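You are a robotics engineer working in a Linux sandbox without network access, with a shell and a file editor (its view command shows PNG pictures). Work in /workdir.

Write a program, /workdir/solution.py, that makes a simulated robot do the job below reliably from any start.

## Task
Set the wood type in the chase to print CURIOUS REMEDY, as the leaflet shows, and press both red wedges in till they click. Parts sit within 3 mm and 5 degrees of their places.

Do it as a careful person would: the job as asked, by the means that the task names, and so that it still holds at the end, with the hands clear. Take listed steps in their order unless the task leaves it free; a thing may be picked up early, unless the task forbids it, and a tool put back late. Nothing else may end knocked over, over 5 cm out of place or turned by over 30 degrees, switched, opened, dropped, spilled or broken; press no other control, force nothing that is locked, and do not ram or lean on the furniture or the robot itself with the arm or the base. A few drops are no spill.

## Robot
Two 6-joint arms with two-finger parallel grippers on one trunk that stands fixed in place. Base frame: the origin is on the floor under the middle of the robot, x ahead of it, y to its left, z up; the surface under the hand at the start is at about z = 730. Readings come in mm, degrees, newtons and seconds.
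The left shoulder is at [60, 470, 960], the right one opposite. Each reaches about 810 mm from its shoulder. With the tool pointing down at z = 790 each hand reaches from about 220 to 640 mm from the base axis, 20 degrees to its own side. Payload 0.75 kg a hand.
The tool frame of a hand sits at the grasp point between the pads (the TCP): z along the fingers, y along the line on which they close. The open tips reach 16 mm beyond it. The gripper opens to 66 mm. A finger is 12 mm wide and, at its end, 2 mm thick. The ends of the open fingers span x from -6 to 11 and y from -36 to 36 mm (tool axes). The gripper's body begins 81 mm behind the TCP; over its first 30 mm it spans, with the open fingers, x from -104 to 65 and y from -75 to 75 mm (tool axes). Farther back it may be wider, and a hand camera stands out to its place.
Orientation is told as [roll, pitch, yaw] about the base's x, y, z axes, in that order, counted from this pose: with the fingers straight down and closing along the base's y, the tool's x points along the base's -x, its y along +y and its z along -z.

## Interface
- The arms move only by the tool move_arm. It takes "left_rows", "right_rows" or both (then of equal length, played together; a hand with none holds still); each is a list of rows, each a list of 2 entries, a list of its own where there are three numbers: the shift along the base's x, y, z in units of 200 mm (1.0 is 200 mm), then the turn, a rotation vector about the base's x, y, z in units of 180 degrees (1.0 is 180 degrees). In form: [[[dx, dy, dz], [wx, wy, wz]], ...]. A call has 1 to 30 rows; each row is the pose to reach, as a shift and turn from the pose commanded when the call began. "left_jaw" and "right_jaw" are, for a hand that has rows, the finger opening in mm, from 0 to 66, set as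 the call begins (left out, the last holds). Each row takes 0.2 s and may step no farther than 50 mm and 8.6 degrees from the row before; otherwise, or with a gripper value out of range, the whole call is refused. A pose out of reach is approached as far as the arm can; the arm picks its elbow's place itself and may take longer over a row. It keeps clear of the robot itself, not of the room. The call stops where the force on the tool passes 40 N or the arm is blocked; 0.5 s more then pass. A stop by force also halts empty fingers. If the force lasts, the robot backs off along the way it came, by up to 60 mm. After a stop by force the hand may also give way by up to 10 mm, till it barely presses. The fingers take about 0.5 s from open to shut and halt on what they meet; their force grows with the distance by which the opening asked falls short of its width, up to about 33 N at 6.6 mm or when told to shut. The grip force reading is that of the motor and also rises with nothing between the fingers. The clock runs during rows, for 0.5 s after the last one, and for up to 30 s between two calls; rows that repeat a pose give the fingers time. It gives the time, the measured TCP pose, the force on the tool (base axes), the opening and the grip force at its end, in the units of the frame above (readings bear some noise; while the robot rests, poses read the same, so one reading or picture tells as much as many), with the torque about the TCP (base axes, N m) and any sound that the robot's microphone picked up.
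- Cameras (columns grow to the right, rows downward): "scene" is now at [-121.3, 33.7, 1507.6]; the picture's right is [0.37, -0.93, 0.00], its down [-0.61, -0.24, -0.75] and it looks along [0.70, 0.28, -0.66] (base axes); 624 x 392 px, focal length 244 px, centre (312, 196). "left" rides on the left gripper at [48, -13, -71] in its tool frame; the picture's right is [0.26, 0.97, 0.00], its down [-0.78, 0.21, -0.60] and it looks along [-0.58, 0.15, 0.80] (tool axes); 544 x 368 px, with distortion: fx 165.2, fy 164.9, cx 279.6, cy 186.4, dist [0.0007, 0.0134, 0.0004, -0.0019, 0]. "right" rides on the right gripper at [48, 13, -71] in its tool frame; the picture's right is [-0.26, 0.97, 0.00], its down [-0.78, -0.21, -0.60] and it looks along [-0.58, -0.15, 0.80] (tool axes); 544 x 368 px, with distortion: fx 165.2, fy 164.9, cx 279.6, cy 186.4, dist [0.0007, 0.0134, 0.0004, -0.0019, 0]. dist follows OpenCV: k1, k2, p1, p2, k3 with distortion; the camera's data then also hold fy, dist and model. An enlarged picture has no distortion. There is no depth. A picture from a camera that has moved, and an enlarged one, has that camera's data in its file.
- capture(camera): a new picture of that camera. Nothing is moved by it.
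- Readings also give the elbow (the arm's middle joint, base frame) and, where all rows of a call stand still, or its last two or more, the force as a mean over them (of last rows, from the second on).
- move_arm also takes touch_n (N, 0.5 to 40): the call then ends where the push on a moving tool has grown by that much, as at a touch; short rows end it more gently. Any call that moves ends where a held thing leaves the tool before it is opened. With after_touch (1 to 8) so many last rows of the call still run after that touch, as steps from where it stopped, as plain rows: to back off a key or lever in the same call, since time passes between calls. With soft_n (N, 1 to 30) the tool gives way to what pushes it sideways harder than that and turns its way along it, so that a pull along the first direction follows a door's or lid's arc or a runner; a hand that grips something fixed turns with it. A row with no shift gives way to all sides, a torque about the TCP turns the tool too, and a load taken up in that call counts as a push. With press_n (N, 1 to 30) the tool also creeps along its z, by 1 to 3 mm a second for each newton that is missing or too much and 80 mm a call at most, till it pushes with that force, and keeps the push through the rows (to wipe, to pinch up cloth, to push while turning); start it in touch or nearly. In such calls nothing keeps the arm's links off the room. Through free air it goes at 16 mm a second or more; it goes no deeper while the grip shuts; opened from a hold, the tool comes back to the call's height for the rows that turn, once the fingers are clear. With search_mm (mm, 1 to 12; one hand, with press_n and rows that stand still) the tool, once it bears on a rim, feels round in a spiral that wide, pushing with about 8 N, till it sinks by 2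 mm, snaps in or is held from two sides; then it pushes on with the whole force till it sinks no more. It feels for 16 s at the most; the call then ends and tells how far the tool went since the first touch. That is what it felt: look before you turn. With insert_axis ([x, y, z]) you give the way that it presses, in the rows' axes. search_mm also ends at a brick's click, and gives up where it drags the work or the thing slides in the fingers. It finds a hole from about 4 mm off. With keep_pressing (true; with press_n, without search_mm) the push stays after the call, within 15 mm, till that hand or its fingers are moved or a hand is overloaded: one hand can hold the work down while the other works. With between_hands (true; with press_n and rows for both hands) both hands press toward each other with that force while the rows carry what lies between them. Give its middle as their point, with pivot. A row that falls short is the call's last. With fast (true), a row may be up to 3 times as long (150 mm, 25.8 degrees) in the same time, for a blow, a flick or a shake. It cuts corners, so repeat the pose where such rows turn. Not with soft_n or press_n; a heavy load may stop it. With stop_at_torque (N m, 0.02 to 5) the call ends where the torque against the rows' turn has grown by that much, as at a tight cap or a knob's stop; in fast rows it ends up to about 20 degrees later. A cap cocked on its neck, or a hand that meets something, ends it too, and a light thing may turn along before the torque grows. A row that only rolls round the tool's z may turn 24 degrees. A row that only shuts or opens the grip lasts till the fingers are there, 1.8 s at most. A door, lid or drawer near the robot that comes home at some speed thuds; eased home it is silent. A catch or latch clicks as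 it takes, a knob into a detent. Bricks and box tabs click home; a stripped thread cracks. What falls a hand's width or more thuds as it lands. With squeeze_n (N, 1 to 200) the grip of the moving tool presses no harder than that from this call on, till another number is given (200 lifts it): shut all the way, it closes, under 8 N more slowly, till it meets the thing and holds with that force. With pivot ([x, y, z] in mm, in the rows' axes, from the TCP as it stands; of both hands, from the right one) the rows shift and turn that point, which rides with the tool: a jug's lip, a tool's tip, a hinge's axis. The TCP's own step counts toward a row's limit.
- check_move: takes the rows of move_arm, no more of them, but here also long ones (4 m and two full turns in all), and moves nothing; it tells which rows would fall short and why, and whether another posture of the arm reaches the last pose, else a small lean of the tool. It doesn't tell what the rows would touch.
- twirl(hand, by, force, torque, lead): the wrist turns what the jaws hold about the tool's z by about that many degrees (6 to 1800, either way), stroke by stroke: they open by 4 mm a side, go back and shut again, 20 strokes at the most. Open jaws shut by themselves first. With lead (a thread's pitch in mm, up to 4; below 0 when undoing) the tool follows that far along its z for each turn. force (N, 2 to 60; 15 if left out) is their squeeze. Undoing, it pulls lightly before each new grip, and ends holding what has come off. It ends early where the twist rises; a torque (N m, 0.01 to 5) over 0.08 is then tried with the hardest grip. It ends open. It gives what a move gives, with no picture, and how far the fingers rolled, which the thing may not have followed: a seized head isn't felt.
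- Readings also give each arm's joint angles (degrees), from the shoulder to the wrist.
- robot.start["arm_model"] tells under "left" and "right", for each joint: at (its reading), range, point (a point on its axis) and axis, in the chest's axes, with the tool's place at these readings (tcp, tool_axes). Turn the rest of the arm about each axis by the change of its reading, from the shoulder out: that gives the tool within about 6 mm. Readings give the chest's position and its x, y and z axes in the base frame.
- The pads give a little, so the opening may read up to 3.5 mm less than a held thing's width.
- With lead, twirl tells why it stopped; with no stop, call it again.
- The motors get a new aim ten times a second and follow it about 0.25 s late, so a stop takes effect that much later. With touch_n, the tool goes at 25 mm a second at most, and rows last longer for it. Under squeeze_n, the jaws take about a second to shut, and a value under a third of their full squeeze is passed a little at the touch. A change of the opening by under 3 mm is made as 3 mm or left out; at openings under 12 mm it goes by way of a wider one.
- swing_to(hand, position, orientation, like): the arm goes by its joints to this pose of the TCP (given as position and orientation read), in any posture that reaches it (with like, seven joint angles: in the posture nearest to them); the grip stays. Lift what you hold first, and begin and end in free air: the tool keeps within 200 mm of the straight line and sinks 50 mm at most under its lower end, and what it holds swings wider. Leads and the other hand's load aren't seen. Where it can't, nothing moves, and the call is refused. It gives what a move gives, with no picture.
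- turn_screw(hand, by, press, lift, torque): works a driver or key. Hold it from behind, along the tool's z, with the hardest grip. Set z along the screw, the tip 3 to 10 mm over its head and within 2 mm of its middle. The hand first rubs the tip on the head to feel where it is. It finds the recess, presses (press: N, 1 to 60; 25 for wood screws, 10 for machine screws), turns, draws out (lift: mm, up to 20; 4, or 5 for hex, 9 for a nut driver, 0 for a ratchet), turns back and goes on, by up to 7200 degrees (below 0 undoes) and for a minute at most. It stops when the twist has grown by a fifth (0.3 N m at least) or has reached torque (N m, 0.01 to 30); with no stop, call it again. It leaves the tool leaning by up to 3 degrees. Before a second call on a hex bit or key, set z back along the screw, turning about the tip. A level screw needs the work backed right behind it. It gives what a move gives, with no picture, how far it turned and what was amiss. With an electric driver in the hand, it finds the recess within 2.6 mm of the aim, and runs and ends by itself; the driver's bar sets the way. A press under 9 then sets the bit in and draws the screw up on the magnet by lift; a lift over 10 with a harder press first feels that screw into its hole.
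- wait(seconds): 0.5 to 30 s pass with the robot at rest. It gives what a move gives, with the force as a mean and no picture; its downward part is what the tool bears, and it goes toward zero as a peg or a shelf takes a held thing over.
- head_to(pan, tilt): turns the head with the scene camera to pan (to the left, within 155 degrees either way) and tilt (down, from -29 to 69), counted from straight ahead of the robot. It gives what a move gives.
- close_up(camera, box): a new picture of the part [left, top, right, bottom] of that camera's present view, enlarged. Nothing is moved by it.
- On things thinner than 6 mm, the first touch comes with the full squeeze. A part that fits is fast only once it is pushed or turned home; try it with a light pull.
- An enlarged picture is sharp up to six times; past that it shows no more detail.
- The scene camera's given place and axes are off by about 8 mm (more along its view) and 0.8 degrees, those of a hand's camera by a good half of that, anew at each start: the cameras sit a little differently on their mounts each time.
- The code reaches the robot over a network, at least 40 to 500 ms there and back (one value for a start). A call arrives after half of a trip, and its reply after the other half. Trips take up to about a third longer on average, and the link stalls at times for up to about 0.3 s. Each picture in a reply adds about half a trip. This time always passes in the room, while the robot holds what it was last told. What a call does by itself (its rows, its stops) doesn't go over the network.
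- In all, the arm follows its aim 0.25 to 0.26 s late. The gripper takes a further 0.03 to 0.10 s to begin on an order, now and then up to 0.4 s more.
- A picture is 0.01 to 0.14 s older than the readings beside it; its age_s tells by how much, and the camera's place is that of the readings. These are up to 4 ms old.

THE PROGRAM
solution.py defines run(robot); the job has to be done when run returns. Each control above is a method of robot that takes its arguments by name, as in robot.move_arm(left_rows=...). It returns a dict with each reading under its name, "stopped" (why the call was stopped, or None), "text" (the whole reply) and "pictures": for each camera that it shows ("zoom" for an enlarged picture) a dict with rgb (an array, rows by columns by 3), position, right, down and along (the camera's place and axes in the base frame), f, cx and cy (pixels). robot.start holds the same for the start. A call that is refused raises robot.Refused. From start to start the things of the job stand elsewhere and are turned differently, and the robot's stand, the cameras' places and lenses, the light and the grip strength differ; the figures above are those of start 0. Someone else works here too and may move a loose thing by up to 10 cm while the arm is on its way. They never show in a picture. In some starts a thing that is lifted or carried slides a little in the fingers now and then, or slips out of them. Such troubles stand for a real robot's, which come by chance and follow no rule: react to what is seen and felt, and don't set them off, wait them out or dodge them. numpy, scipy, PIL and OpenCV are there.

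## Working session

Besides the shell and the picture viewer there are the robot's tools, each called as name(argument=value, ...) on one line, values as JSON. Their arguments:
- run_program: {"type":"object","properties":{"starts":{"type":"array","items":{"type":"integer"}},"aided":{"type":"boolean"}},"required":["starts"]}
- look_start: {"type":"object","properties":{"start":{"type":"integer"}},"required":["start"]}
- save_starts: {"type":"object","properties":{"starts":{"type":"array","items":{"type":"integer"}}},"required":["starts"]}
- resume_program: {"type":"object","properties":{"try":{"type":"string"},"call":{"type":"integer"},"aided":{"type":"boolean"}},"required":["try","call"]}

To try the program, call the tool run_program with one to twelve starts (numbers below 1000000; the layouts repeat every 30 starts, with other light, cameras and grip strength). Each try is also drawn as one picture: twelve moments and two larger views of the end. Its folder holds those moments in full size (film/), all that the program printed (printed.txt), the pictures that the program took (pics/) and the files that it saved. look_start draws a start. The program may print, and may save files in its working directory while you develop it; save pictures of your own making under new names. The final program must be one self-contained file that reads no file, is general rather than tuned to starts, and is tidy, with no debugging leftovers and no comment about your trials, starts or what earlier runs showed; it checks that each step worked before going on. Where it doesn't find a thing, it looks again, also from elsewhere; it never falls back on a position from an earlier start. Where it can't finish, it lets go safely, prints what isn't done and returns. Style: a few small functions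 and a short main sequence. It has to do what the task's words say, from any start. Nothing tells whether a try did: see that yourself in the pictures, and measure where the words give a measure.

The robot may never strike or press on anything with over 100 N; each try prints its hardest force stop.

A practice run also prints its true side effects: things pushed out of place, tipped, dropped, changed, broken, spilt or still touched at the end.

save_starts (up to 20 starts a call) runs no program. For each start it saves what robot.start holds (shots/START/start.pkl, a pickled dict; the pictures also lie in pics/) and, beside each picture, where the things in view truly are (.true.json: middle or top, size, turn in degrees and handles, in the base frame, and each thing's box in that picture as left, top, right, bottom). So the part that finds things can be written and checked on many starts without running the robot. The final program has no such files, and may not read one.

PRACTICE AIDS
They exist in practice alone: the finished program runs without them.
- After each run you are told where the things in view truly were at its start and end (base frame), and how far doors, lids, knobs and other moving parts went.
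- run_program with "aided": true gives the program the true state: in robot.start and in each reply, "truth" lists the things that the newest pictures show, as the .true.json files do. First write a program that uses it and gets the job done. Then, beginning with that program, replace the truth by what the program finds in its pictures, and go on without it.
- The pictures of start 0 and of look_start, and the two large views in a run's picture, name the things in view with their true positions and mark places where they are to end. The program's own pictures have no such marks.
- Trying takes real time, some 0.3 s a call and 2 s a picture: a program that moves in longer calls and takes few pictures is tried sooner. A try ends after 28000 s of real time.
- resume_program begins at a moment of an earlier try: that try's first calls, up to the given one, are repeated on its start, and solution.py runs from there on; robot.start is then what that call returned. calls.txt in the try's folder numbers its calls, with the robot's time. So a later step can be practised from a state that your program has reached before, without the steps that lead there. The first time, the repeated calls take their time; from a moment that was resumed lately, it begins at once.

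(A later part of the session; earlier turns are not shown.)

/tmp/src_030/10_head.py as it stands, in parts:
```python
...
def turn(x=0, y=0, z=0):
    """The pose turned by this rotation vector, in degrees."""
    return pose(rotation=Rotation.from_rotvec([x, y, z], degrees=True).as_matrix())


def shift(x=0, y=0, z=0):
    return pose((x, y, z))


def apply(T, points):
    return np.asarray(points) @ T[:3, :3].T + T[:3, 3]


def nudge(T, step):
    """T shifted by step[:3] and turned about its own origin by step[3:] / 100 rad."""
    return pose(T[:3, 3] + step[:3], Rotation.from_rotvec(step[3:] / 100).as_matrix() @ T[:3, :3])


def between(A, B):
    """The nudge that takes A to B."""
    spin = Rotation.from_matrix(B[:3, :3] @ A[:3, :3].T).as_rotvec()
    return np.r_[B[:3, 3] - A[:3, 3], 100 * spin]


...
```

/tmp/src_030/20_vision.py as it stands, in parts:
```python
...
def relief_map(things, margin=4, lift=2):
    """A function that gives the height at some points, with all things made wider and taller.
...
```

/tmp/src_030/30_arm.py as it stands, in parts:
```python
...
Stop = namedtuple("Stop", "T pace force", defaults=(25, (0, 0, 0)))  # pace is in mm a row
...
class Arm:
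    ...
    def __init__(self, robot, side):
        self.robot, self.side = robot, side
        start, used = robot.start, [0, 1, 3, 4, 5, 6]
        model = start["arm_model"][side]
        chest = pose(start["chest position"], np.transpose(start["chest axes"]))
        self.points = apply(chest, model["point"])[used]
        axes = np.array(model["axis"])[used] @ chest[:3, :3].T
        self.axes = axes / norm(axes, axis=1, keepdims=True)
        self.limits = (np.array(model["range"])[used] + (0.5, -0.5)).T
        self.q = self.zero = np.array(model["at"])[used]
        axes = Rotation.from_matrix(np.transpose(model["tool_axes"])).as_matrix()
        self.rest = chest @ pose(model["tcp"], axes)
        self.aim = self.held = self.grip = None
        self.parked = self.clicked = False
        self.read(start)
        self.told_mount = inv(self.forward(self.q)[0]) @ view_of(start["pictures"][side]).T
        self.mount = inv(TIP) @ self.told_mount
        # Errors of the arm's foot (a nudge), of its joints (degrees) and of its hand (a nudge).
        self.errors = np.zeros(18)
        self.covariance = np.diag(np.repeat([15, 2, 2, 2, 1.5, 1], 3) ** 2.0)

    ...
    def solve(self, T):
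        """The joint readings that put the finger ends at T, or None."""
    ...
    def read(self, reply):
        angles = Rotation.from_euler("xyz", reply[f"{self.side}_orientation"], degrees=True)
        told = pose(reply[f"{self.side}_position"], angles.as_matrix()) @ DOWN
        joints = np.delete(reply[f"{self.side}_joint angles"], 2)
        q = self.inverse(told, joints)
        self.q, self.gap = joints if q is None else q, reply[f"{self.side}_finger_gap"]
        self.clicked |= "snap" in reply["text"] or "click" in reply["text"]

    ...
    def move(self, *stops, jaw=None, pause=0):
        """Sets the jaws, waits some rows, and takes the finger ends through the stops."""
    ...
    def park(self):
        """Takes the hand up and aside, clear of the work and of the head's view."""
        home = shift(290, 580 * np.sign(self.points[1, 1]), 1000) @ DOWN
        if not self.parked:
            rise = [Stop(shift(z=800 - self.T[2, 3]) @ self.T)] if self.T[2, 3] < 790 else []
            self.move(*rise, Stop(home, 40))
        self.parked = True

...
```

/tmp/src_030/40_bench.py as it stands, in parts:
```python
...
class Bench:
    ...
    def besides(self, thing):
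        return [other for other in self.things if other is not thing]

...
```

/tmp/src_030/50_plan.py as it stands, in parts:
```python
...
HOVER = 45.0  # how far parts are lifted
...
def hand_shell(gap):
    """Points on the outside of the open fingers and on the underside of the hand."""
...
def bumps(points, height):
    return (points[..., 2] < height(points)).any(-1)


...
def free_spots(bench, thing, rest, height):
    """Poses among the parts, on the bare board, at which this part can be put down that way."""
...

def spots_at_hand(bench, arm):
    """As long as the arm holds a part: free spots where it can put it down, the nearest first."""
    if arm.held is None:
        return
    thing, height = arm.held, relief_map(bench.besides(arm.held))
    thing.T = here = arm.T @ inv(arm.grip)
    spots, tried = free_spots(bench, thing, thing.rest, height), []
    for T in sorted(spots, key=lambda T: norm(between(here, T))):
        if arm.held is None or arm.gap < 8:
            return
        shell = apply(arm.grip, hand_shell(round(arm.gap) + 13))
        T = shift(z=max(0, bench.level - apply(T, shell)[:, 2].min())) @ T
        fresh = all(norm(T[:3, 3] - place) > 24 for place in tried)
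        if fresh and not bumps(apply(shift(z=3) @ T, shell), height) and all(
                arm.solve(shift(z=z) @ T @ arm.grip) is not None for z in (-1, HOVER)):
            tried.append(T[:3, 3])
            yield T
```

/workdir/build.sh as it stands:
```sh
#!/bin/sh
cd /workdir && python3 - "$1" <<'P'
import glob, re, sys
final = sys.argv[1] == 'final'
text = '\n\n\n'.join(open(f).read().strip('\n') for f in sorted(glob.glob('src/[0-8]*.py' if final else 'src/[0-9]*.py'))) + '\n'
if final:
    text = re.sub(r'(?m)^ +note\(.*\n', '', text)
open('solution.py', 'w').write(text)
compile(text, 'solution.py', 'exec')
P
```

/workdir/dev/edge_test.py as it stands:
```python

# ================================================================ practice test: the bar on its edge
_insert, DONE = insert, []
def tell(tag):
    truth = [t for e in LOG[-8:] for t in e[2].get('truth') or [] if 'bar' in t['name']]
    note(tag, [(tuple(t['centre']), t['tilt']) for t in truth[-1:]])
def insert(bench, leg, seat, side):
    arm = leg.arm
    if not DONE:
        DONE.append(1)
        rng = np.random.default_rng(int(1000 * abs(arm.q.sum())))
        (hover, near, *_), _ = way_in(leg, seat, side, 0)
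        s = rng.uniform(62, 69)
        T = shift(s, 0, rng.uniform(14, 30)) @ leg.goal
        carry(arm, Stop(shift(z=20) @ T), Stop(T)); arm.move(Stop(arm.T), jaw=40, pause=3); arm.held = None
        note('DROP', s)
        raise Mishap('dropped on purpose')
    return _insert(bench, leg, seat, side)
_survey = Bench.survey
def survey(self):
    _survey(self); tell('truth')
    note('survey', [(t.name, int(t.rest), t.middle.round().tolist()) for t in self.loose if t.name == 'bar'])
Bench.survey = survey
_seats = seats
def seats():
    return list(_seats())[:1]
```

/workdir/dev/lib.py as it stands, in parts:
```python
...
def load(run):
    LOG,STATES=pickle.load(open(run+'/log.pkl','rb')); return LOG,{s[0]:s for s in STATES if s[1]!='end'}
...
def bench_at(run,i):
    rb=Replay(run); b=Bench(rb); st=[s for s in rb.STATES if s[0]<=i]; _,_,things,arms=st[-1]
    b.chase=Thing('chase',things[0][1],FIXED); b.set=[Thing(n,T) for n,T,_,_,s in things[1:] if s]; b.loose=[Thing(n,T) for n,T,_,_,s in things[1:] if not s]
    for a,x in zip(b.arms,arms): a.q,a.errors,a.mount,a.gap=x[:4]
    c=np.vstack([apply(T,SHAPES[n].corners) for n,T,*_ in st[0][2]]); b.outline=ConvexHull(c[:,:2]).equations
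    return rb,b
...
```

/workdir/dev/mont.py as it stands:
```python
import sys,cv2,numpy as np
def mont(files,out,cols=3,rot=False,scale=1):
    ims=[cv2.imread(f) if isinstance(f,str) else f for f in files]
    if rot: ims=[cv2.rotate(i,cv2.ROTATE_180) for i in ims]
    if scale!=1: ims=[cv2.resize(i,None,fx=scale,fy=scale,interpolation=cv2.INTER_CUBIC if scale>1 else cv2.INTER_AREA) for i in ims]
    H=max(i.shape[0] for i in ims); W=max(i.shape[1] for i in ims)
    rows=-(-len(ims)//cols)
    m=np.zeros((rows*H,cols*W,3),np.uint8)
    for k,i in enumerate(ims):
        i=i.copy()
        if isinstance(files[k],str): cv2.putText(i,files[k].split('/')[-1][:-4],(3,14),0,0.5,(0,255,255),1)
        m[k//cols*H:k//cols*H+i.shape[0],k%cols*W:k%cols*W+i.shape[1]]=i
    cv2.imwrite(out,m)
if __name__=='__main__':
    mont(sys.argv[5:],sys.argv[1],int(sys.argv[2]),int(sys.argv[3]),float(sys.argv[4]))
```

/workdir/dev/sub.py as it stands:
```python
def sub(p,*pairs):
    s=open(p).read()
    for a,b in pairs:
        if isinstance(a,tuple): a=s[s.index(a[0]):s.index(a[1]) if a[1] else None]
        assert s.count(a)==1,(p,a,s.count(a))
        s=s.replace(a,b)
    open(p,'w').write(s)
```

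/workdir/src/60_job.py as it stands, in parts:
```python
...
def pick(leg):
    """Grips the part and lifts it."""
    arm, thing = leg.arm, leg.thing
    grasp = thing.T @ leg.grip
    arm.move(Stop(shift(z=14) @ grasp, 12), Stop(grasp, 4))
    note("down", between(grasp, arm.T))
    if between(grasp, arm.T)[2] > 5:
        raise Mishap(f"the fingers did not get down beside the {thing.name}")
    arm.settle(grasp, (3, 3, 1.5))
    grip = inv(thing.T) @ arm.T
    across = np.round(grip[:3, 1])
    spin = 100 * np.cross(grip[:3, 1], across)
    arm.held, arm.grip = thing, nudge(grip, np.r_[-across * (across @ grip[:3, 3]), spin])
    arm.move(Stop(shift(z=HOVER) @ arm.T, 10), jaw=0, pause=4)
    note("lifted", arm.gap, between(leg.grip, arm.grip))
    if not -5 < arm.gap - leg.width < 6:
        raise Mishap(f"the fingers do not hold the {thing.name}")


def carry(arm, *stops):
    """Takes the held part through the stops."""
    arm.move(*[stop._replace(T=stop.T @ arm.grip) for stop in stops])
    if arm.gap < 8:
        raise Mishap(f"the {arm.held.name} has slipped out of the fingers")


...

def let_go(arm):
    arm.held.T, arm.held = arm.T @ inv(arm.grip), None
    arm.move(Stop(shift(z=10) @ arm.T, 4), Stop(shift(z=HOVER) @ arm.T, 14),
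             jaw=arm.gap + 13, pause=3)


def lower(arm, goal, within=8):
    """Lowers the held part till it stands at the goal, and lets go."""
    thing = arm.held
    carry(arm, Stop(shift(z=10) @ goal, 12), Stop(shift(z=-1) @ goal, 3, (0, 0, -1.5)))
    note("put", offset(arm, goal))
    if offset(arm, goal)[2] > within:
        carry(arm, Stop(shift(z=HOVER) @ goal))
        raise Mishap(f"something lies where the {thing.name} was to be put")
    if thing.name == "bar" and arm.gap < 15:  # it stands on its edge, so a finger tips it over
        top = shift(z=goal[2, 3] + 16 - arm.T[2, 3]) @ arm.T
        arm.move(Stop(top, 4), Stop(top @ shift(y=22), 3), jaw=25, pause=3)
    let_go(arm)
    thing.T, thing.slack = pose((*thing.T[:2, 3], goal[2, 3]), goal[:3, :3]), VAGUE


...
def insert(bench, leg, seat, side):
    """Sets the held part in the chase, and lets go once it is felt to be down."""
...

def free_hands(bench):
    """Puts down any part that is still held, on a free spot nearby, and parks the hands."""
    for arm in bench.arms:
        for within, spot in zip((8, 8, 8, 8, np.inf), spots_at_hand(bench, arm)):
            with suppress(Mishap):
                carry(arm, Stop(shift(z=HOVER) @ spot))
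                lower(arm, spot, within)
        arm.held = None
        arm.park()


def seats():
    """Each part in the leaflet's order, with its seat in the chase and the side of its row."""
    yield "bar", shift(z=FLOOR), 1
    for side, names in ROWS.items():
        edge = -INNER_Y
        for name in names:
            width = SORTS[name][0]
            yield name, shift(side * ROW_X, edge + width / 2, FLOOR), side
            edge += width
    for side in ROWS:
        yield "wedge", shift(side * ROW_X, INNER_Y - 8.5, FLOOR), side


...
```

```bash
cd /workdir && for s in 44 45 46 47 49; do echo == $s; grep -E "MISHAP|DROP|END|truth|lifted|survey|examined" runs/032_start$s/notes.txt | grep -v "on purpose" | cut -c1-110 | tail -n +3; done; echo; grep -v "gone? [^b]" runs/032_start48/notes.txt | cut -c1-140 | head -90
```

```text
== 44
  28 lifted 18.80 [ 0.   1.9 -1.4  0.5  0.   0. ]
  30 DROP 67.52
  38 truth [((586.0, 189.0, 747.0), 180)]
  38 survey [('bar', 0, [574.0, 191.0, 747.0])]
  43 lifted 18.80 [ 0.   0.  -0.6  0.2  0.  -0. ]
  65 truth [((495.0, 191.0, 753.0), 180)]
  65 survey [('bar', 0, [483.0, 192.0, 753.0])]
== 45
  27 lifted 18.90 [0.  1.5 0.  0.3 0.  0. ]
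  29 DROP 65.08
  36 truth [((586.0, 189.0, 747.0), 180)]
  36 survey [('bar', 0, [581.0, 191.0, 747.0])]
  41 lifted 18.90 [ 0.   0.1 -0.9  0.1  0.   0. ]
  53 truth [((494.0, 191.0, 753.0), 180)]
  53 survey [('bar', 0, [490.0, 192.0, 752.0])]
== 46
  32 lifted 18.80 [ 0.  -0.1 -0.2  0.2 -0.  -0. ]
  34 DROP 66.40
  45 truth [((583.0, 191.0, 747.0), 180)]
  45 survey [('bar', 0, [582.0, 199.0, 745.0])]
  50 lifted 19.10 [  0.    0.6   0.5   0.1 -17.4  -0. ]
  60 lifted 18.80 [ 0.   0.7 -1.   0.2  0.  -0. ]
  76 truth [((494.0, 191.0, 753.0), 180)]
  76 survey [('bar', 0, [495.0, 200.0, 751.0])]
== 47
  30 lifted 18.80 [ 0.   0.3  0.5  0.1 -0.  -0. ]
  32 DROP 68.77
  40 truth [((584.0, 188.0, 747.0), 180)]
  40 survey [('bar', 0, [589.0, 196.0, 746.0])]
  44 lifted 19.00 [ 0.  -1.2  0.4  0.  -8.7 -0. ]
  55 lifted 18.80 [ 0.  -0.7 -1.4 -0.   0.   0. ]
  66 truth [((494.0, 191.0, 753.0), 180)]
  66 survey [('bar', 0, [498.0, 197.0, 751.0])]
== 49
  27 lifted 18.90 [ 0.   1.   1.   0.6 -0.  -0. ]
  29 DROP 67.47
  36 truth [((588.0, 190.0, 747.0), 180)]
  36 survey [('bar', 0, [586.0, 193.0, 746.0])]
  40 lifted 18.90 [ 0.   1.2 -1.1 -0.1  0.  -0. ]
  51 truth [((494.0, 191.0, 753.0), 180)]
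  51 survey [('bar', 0, [491.0, 193.0, 751.0])]

  17 truth [((625.0, 195.0, 747.0), 0)]
  17 survey [('bar', 0, [607.0, 197.0, 746.0])]
  17 missing []
  20 calibrated [-16.8  -1.2  -6.6   0.6   0.1  -0.1  -0.2  -0.5  -0.1   1.8  -1.2   1.9   0.1   0.1   0.   -0.   -0.3   0.3]
  23 calibrated [-13.6  -0.9  -0.8   1.   -0.1  -0.2   0.3  -0.3   0.9  -1.4  -0.1  -0.6   0.1   0.   -0.   -0.2  -0.1   0.1]
  23 LEG bar left 1.57 [606.8 197.5 740.1] -> [477.1 191.8 746. ] [ 0.  -0.3 -0.9]
  26 find bar 249 0.82
  27 down [-0.8 -0.  -1.3  0.2  0.2 -0.4]
  28 lifted 18.90 [ 0.  -0.  -1.3  0.2  0.  -0. ]
  30 DROP 67.22
  30 MISHAP dropped on purpose
  37 gone? bar -0.05 [0. 0. 0. 0. 0. 0.]
  37 truth [((574.0, 188.0, 751.0), 90)]
  37 survey [('bar', 0, [561.0, 192.0, 746.0])]
  37 missing []
  37 LEG bar left 5.86 [561.3 191.6 740.1] -> [580.  200.  740.1] [-0.2 -0.2 -1. ]
  39 find bar 107 0.45
  46 gone? bar 0.96 [-0.1 -0.1 -0.  -0.   0.   0.1]
  46 truth [((574.0, 188.0, 751.0), 90)]
  46 survey [('bar', 0, [561.0, 192.0, 746.0])]
  58 examined bar 6 0.78 [556.3 190.8 751.4] [0.1 0.  1. ] [-1.  -0.   0.1]
  58 LEG bar left 33.23 [556.  190.8 745.4] -> [580.  200.  740.1] [-0.3 -0.4 -0.9]
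  62 find bar 93 0.06
  63 down [ 0.3  1.1  0.8  0.3  0.1 -0. ]
  64 lifted 10.90 [ 0.  -1.1  0.8 -0.3 25.9 -0. ]
  64 MISHAP the fingers do not hold the bar
  66 put [ 0.3  0.5  3.1 -0.1  0.1 -0.2]
  74 gone? bar 0.40 [-1.2  0.6 -0.   0.  -0.  -6.5]
  74 truth [((607.0, 198.0, 751.0), 90)]
  74 survey [('bar', 0, [593.0, 200.0, 746.0])]
  74 missing []
  74 LEG bar left 1.42 [593.  199.6 740.1] -> [477.1 191.8 746. ] [-0.  -0.3 -1. ]
  77 find bar 251 0.62
  78 down [-0.2  1.5 -0.1  0.3  0.1 -0.1]
  79 lifted 10.90 [ 0.  -1.5 -0.1 -0.3 -0.  -0. ]
  79 MISHAP the fingers do not hold the bar
  81 put [ 0.4  0.2 -0.6 -0.2 -0.4 -0.6]
  83 put [-0.5  0.6 -0.6  0.1  0.2  0.3]
  85 put [ 0.   0.7 -0.6  0.2 -0.2 -0.2]
  92 gone? bar -0.01 [0. 0. 0. 0. 0. 0.]
 104 guess bar 1.15 [523.  856.6 759.7]
 116 examined bar 6 -0.53 [586.4 874.  743.2] [-0. -0.  1.] [0.5 0.9 0. ]
 116 guess bar 1.14 [560.6 852.  754. ]
 125 examined bar 4 -0.16 [656.2 934.1 799.1] [0.4 0.3 0.9] [-0.7  0.7  0. ]
 125 guess bar 1.13 [562.3 856.1 749.3]
 125 guess bar 1.04 [505.2 847.6 770.5]
 125 guess bar 0.95 [552.  839.6 766.8]
 125 guess bar 0.52 [505.4 850.5 767.4]
 125 guess bar 0.40 [501.6 877.6 768.8]
 139 examined bar 6 -0.48 [587.9 980.8 751.9] [0.  0.1 1. ] [-0.8  0.6 -0. ]
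 139 guess bar -0.00 [593.7 821.7 746.7]
 147 guess bar 0.02 [400.  600.2 752.7]
 155 truth [((348.0, 579.0, 748.0), 90)]
 155 survey []
 155 missing ['bar']
 155 MISHAP the bar was not found
 173 guess bar 1.22 [322.4 574.4 754.7]
 185 examined bar 6 0.73 [324.8 580.  746.6] [-0.1  0.2  1. ] [-0.  -1.   0.2]
 185 truth [((348.0, 579.0, 748.0), 90)]
 185 survey [('bar', 0, [325.0, 580.0, 747.0])]
 185 missing []
 185 LEG bar left 7.83 [325.2 579.1 740.7] -> [580.  225.  740.1] [ 0.1 -0.2 -1. ]
 187 find bar 168 0.23
 188 down [-0.4  0.4 -0.5 -0.   0.2  0. ]
 189 lifted 10.90 [ 0.  -0.5 -0.4 -0.2 -0.   0. ]
 189 MISHAP the fingers do not hold the bar
 193 put [ 0.3  0.9  1.7  0.2 -0.2 -0.2]
 201 gone? bar 0.58 [-1.9  0.2 -0.   0.  -0.  -3.8]
 201 truth [((609.0, 224.0, 751.0), 90)]
 201 survey [('bar', 0, [594.0, 228.0, 746.0])]
 201 missing []
 201 LEG bar left 1.06 [594.1 228.2 740.1] -> [477.1 191.8 746. ] [-0.  -0.2 -1. ]
 203 find bar 263 0.00
 210 gone? bar -0.16 [0. 0. 0. 0. 0. 0.]
 210 truth [((624.0, 166.0, 751.0), 90)]
 210 survey [('bar', 0, [609.0, 169.0, 746.0])]
 210 LEG bar left 5.22 [608.9 169.2 740.1] -> [580.  200.  740.1] [ 0.2 -0.2 -1. ]
 213 find bar 183 0.21
 220 gone? bar 1.34 [-0.  -0.1 -0.   0.   0.  -0. ]
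 220 truth [((624.0, 166.0, 751.0), 90)]
 220 survey [('bar', 0, [609.0, 169.0, 746.0])]
 228 examined bar 4 1.00 [607.4 169.4 748.7] [-0.3  0.   1. ] [-1.   0.1 -0.3]
 228 LEG bar left 3.42 [609.  169.2 742.9] -> [580.  225.  740.1] [ 0.3 -0.  -1. ]
 231 find bar 168 0.20
 232 down [-1.   0.3 -1.1  0.1  0.4 -0.1]
 233 lifted 10.90 [ 0.  -0.2 -0.8 -0.1 -0.  -0. ]
 233 MISHAP the fingers do not hold the bar
 235 put [-1.   1.  -0.   0.5  0.4 -0.3]
 237 put [-0.1  1.9  0.3 -0.1  0.3  0.2]
 239 put [-0.2  0.3 -0.  -0.  -0.2  0. ]
```

View /workdir/runs/032_start48/film.png

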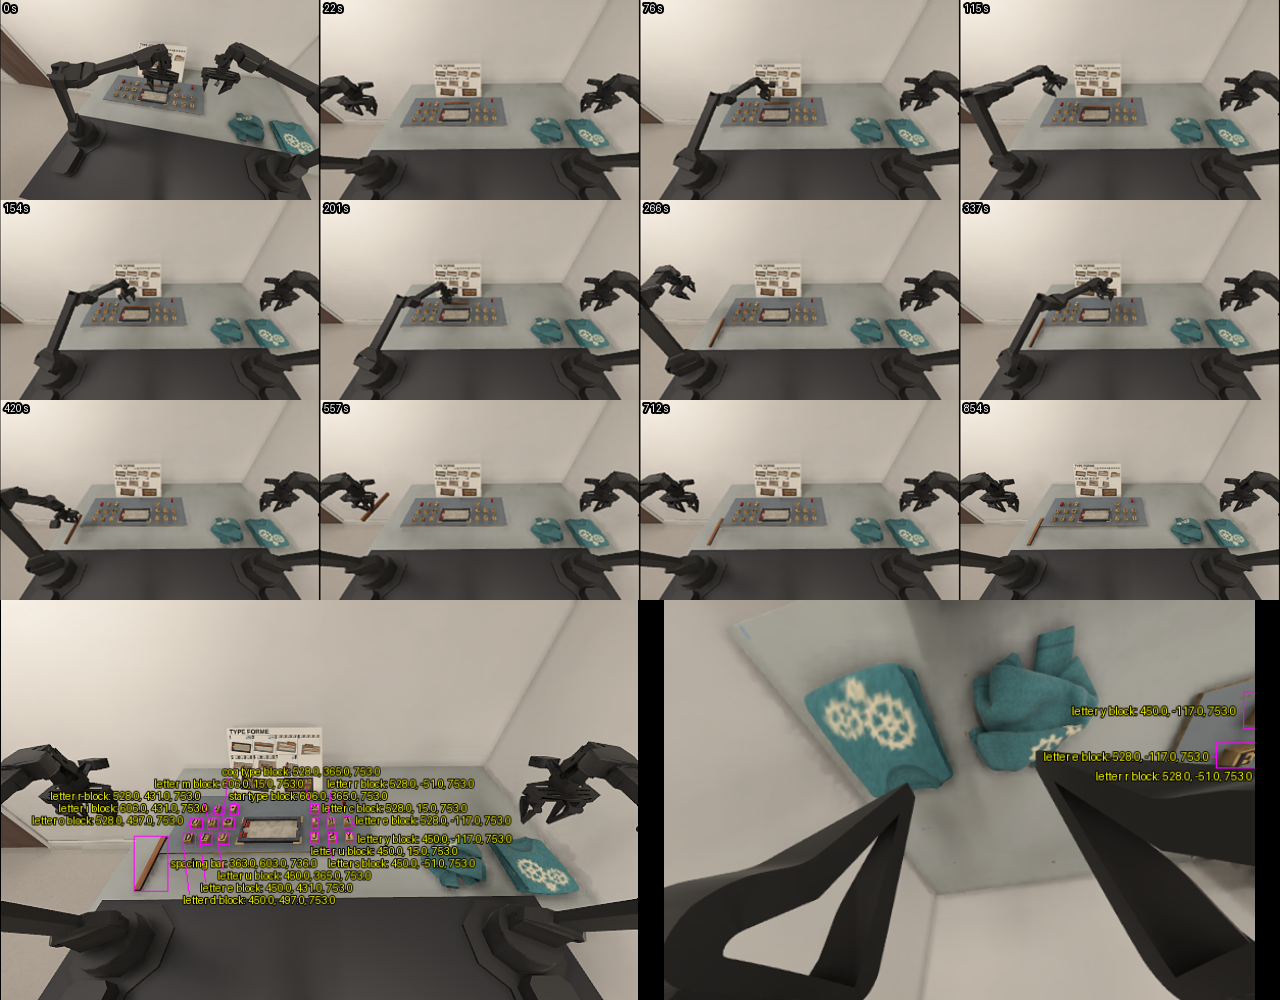

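```bash
cd /workdir && cat dev/story.sh; python3 - <<'P'
import pickle, numpy as np
LOG,_=pickle.load(open('runs/032_start48/log.pkl','rb'))
for i in list(range(63,70))+list(range(78,92)):
    n,kw,r=LOG[i]
    t=[(tuple(t['centre']),t['tilt']) for t in r.get('truth') or [] if 'bar' in t['name']]
    print(i,n,kw.get('left_jaw'),len(kw.get('left_rows',[])),r.get('left_position'),r.get('left_finger_gap'),r.get('stopped'),t)
P
```

```text
#!/bin/sh
# story.sh run [from] [to]: the notes without the routine lines
awk -v a=${2:-0} -v b=${3:-9999} '$1>=a && $1<=b' runs/$1/notes.txt | grep -v " gone? \| near \| lifted \| down \| wiggled\| missing \[\]" | sed 's/  */ /g; s/ type block//; s/ block//; s/(left hand): //; s/the commanded pose.*//' | cut -c1-170
63 move_arm None 9 [580.1, 287.6, 771.7] 32.1 None [((574.0, 188.0, 751.0), 90)]
64 move_arm 0.0 10 [580.2, 288.7, 814.5] 10.9 None [((576.0, 190.0, 794.0), 106)]
65 move_arm None 6 [600.2, 298.2, 811.1] 10.9 None [((598.0, 199.0, 790.0), 89)]
66 move_arm None 9 [601.6, 298.1, 770.4] 10.9 None [((599.0, 198.0, 751.0), 90)]
67 move_arm 25.0 15 [621.5, 298.0, 774.2] 24.9 None [((607.0, 198.0, 751.0), 90)]
68 move_arm 37.9 11 [620.1, 299.0, 817.4] 37.9 None [((607.0, 198.0, 751.0), 90)]
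69 move_arm None 21 [316.0, 579.8, 1018.0] 37.9 None [((607.0, 198.0, 751.0), 90)]
78 move_arm None 9 [615.0, 243.8, 763.4] 34.9 None [((607.0, 198.0, 751.0), 90)]
79 move_arm 0.0 10 [613.6, 245.3, 805.3] 10.9 None [((609.0, 199.0, 793.0), 91)]
80 move_arm None 2 [618.4, 244.2, 805.9] 10.9 None [((617.0, 198.0, 794.0), 90)]
81 move_arm None 9 [620.0, 244.3, 762.7] 10.9 None [((618.0, 198.0, 751.0), 90)]
82 move_arm None 4 [619.4, 270.6, 806.5] 10.9 None [((618.0, 224.0, 794.0), 90)]
83 move_arm None 9 [619.1, 269.7, 762.7] 10.9 None [((617.0, 223.0, 751.0), 90)]
84 move_arm None 4 [617.3, 218.8, 806.0] 10.9 None [((616.0, 173.0, 794.0), 91)]
85 move_arm None 9 [619.0, 219.5, 763.0] 10.9 None [((617.0, 173.0, 751.0), 90)]
86 move_arm None 22 [405.3, 557.6, 1017.2] 10.9 None [((445.0, 545.0, 997.0), 92)]
87 move_arm None 5 [315.9, 578.9, 1018.7] 10.9 None [((357.0, 579.0, 997.0), 90)]
88 close_up None 0 None None None [((356.0, 579.0, 997.0), 90)]
89 close_up None 0 None None None [((355.0, 579.0, 997.0), 90)]
90 close_up None 0 None None None [((355.0, 579.0, 997.0), 90)]
91 close_up None 0 None None None [((355.0, 579.0, 997.0), 90)]
```

```bash
cd /workdir && cp /tmp/src_030/60_job.py src/60_job.py && python3 - <<'P'
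import sys; sys.path.insert(0,'dev')
from sub import sub
sub('src/60_job.py',
('''    arm.held, arm.grip = thing, nudge(grip, np.r_[-across * (across @ grip[:3, 3]), spin])
''','''    arm.grip = nudge(grip, np.r_[-across * (across @ grip[:3, 3]), spin])
    arm.held, arm.source = thing, thing.T
'''),
(('def let_go(arm):','def lower('), '''def let_go(arm):
    """Opens the fingers and draws them up, and aside too if one lies under the part."""
    arm.held.T, clear = arm.T @ inv(arm.grip), shift(*-25 * arm.T[2, 1] * arm.T[:2, 1]) @ arm.T
    arm.move(Stop(shift(z=10) @ clear, 4), Stop(shift(z=HOVER) @ clear, 14),
             jaw=arm.gap + 13, pause=3)
    arm.held = None


'''),
(('def free_hands(bench):','def seats('), '''def free_hands(bench):
    """Puts down any part that is still held, at worst where it came from, and parks the hands."""
    for arm in bench.arms:
        spots = [*itertools.islice(spots_at_hand(bench, arm), 4), arm.source] if arm.held else []
        for spot in spots:
            with suppress(Mishap):
                if arm.held and arm.gap > 8:
                    carry(arm, Stop(shift(z=HOVER) @ spot))
                    lower(arm, spot, np.inf if spot is arm.source else 8)
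        arm.held = None
        arm.park()


'''))
sub('src/30_arm.py', ('self.aim = self.held = self.grip = None','self.aim = self.held = self.grip = self.source = None'))
sub('src/50_plan.py', (('def spots_at_hand',None), '''def spots_at_hand(bench, arm):
    """Free spots where the arm can put down the part that it holds, the nearest first."""
    thing, height = arm.held, relief_map(bench.besides(arm.held))
    thing.T = here = arm.T @ inv(arm.grip)
    spots, tried = free_spots(bench, thing, thing.rest, height), []
    if thing.name == "bar" and arm.gap < 15:  # it is held on its edge, and falls flat from a slant
        spots = [T @ turn(y=slant) for T in spots for slant in (-42, 42)]
    for T in sorted(spots, key=lambda T: norm(between(here, T))):
        shell = apply(arm.grip, hand_shell(round(arm.gap) + 13))
        T = shift(z=max(0, bench.level - apply(T, shell)[:, 2].min())) @ T
        fresh = all(norm(T[:3, 3] - place) > 24 for place in tried)
        if fresh and not bumps(apply(shift(z=3) @ T, shell), height) and all(
                arm.solve(shift(z=z) @ T @ arm.grip) is not None for z in (-1, HOVER)):
            tried.append(T[:3, 3])
            yield T
'''))
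P
cat dev/lib.py | head -60
```

```text
import sys,glob,pickle,time
sys.path.insert(0,'/workdir/dev')
for _f in sorted(glob.glob('/workdir/src/[0-8]*.py')): exec(compile(open(_f).read(),_f,'exec'))
from mont import mont
def note(*w): pass
np.set_printoptions(precision=2,suppress=True,linewidth=170)
def draw(view,things,scale=1,reach=2):
    owner,own,px,n,a,b=visible_edges(view,things)
    im=view.image.clip(0,255).astype('u1')[:,:,::-1].copy(); im[view.hidden>0]//=2; im[view.hidden>0,0]+=50
    im=cv2.resize(im,None,fx=scale,fy=scale,interpolation=cv2.INTER_CUBIC)
    if len(px)==0: return im
    pl,sc=find_edges(view,px,n,a,b,reach); k=np.arange(len(px)),(sc/(1+pl**2)).argmax(1); off,ok=pl[k],sc[k]>0
    for u,o,e in zip(px,ok,abs(off)):
        cv2.circle(im,tuple(np.round(((u+.5)*scale-.5)*16).astype(int)),10,(0,255,0) if o and e<.7 else (0,255,255) if o else (0,0,255),-1,cv2.LINE_AA,4)
    return im
def pic_of(e): return list(e[2]['pictures'].values())[0]
def yaw_of(T): return np.degrees(np.arctan2(T[1,0],T[0,0]))
class Replay:
    class Refused(Exception): pass
    def __init__(s,run):
        s.LOG,s.STATES=pickle.load(open(run+'/log.pkl','rb')); s.start=s.LOG[0][2]; s.i=0
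    def __getattr__(s,name):
        def f(**kw):
            s.i+=1
            if s.i>=len(s.LOG) or s.LOG[s.i][0]!=name: raise EOFError((s.i,name))
            return s.LOG[s.i][2]
        return f
def last_run(): return sorted(glob.glob('/workdir/runs/*'))[-1]
def load(run):
    LOG,STATES=pickle.load(open(run+'/log.pkl','rb')); return LOG,{s[0]:s for s in STATES if s[1]!='end'}
def state_view(LOG,S,i):
    v=view_of(pic_of(LOG[i])); _,side,things,arms=S[i]; q,err,mount,gap,T=arms[side=='right']; v.T=T@mount; v.tips=T; v.gap=gap
    for s,body in itertools.product((-1,1),(False,True)): v.cover(v.hidden,apply(T,finger(gap,s,body)),3)
    return v,[Thing(n,T) for n,T,*_ in things]
def crop(im,u,h):
    u=np.array(u).astype(int).clip(h,np.array(im.shape[1::-1])-h); return im[u[1]-h:u[1]+h,u[0]-h:u[0]+h]
def bench_at(run,i):
    rb=Replay(run); b=Bench(rb); st=[s for s in rb.STATES if s[0]<=i]; _,_,things,arms=st[-1]
    b.chase=Thing('chase',things[0][1],FIXED); b.set=[Thing(n,T) for n,T,_,_,s in things[1:] if s]; b.loose=[Thing(n,T) for n,T,_,_,s in things[1:] if not s]
    for a,x in zip(b.arms,arms): a.q,a.errors,a.mount,a.gap=x[:4]
    c=np.vstack([apply(T,SHAPES[n].corners) for n,T,*_ in st[0][2]]); b.outline=ConvexHull(c[:,:2]).equations
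    return rb,b
class FakeHead:
    """Serves head close-ups from a mosaic of the logged ones that follow call i."""
    def __init__(s,LOG,i):
        s.full=[pic_of(e) for e in LOG if e[0]=='capture'][0]; s.n=0
        s.big=cv2.resize(s.full['rgb'],None,fx=5,fy=5,interpolation=cv2.INTER_CUBIC)
        while not(LOG[i][0]=='close_up' and LOG[i][1]['camera']=='scene'): i+=1
        while i<len(LOG) and LOG[i][0]=='close_up':
            p=pic_of(LOG[i]); k=5*s.full['f']/p['f']
            M=np.array([[k,0,5*s.full['cx']-.5-k*(p['cx']-.5)],[0,k,5*s.full['cy']-.5-k*(p['cy']-.5)]])
            cv2.warpAffine(p['rgb'],M,s.big.shape[1::-1],s.big,cv2.INTER_CUBIC,cv2.BORDER_TRANSPARENT); i+=1
    def close_up(s,camera,box):
        s.n+=1; l,t,r,b=[5*x for x in box]; p=dict(s.full); p.pop('dist',None)
        p.update(rgb=s.big[t:b,l:r].copy(),f=5*p['f'],cx=5*p['cx']-l,cy=5*p['cy']-t); return {'pictures':{'zoom':p}}
def with_head(b,rb,i):
    chase=b.chase; rb.i=[k for k,e in enumerate(rb.LOG) if e[0]=='head_to'][0]-1; b.robot=rb; b.find_chase()
    b.head.T=chase.T@inv(b.chase.T)@b.head.T; b.chase=chase
    b.robot=FakeHead(rb.LOG,i or rb.i+1)
    for a in b.arms: a.parked=True
```

```bash
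cd /workdir && cat > /tmp/t.py <<'P'
exec(open('/workdir/dev/lib.py').read())
for run,i in (('032_start48',63),('032_start48',78),('032_start48',188),('030_start44',65),('030_start44',81)):
    rb,b=bench_at('runs/'+run,i); arm=b.arms[0]
    bar=[t for t in b.loose if t.name=='bar'][0]
    S=[s for s in pickle.load(open('runs/'+run+'/sends.pkl','rb')) if s[0]==i][0]
    arm.q=S[6]; grip=inv(bar.T)@arm.T
    across=np.round(grip[:3,1]); spin=100*np.cross(grip[:3,1],across)
    arm.grip=nudge(grip,np.r_[-across*(across@grip[:3,3]),spin]); arm.held=bar; arm.gap=10.9
    print(run,i,arm.grip[:3,3],arm.grip[:3,2])
    for T in itertools.islice(spots_at_hand(b,arm),4):
        H=T@arm.grip; clear=shift(*-25*H[2,1]*H[:2,1])@H
        print('   ',T[:3,3],H[:3,2],clear[:3,3]-H[:3,3],[arm.solve(shift(z=z)@clear) is not None for z in (10,45)], arm.solve(H))
P
python3 /tmp/t.py
```

```text
032_start48 63 [  0.   -96.06   7.63] [ 0.    0.42 -0.91]
    [580.   200.   745.02] [ 0.61 -0.42 -0.68] [-12.42  -0.     0.  ] [True, True] [ 11.78  41.   104.58 123.37  19.01 156.62]
    [580.   175.   745.02] [ 0.61 -0.42 -0.68] [-12.42  -0.     0.  ] [True, True] [ 15.15  41.61 103.06 127.03  16.92 155.68]
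032_start48 78 [  0.   -46.48   3.44] [ 0.    0.26 -0.97]
    [600.   200.   747.55] [ 0.65  0.26 -0.72] [-12.43   0.     0.  ] [True, True] [ 41.21  60.71  58.62 -50.78  50.06 168.7 ]
    [600.   175.   747.55] [ 0.65  0.26 -0.72] [-12.43   0.     0.  ] [True, True] [ 43.11  64.79  50.01 -48.01  54.2  165.58]
    [600.   225.   747.55] [ 0.65  0.26 -0.72] [-12.43   0.     0.  ] [True, True] [ 39.21  57.4   65.69 -53.62  46.47 171.41]
032_start48 188 [ 0.   44.54  3.07] [ 0. -0. -1.]
    [600.   225.   746.88] [ 0.67 -0.   -0.74] [-12.43  -0.     0.  ] [True, True] [ 25.91  44.78  91.94 -74.05  16.96   5.72]
    [600.   200.   746.88] [ 0.67 -0.   -0.74] [-12.43  -0.     0.  ] [True, True] [ 28.65  46.28  88.55 -68.35  19.32   1.81]
    [600.   175.   746.88] [ 0.67 -0.   -0.74] [-12.43  -0.     0.  ] [True, True] [ 31.26  48.01  84.71 -63.29  21.85  -1.67]
030_start44 65 [ 0.   44.93  4.92] [-0.    0.42 -0.91]
    [640.   100.   748.11] [ 0.61 -0.42 -0.67] [-12.43  -0.     0.  ] [True, True] [ 34.05  65.48  51.3    1.91  17.03 116.45]
    [620.  200.  748.1] [ 0.61  0.42 -0.67] [-12.43  -0.     0.  ] [True, True] [ 34.93  61.56  59.08 -54.45  58.39 -11.35]
    [620.  175.  748.1] [ 0.61  0.42 -0.67] [-12.43  -0.     0.  ] [True, True] [ 36.99  65.1   51.59 -52.1   62.14 -13.95]
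    [620.  225.  748.1] [ 0.61  0.42 -0.67] [-12.43  -0.     0.  ] [True, True] [ 32.76  58.67  65.29 -56.89  55.07  -9.14]
030_start44 81 [ 0.   45.59  1.7 ] [ 0.   -0.17 -0.99]
    [620.   175.   749.57] [ 0.66 -0.17 -0.73] [-12.43  -0.     0.  ] [True, True] [ 25.87  48.95  83.27 -51.57  12.12 -15.86]
    [640.   100.   749.57] [ 0.66 -0.17 -0.73] [-12.43  -0.     0.  ] [True, True] [ 32.03  58.24  63.28 -33.71  23.29 -30.5 ]
    [640.    75.   749.57] [ 0.66 -0.17 -0.73] [-12.43  -0.     0.  ] [True, True] [ 34.2   61.25  56.93 -31.82  27.11 -31.38]
    [640.    50.   749.57] [ 0.66 -0.17 -0.73] [-12.43  -0.     0.  ] [True, True] [ 36.26  64.96  49.16 -29.7   31.52 -32.75]
```

```bash
cd /workdir && sed -i 's/rng.uniform(14, 30)/rng.uniform(11, 14)/; s/rng.uniform(62, 69)/rng.uniform(62, 70)/' dev/edge_test.py && ./build.sh && cat dev/edge_test.py >> solution.py && python3 -m py_compile solution.py && echo ok
```

```text
ok
```

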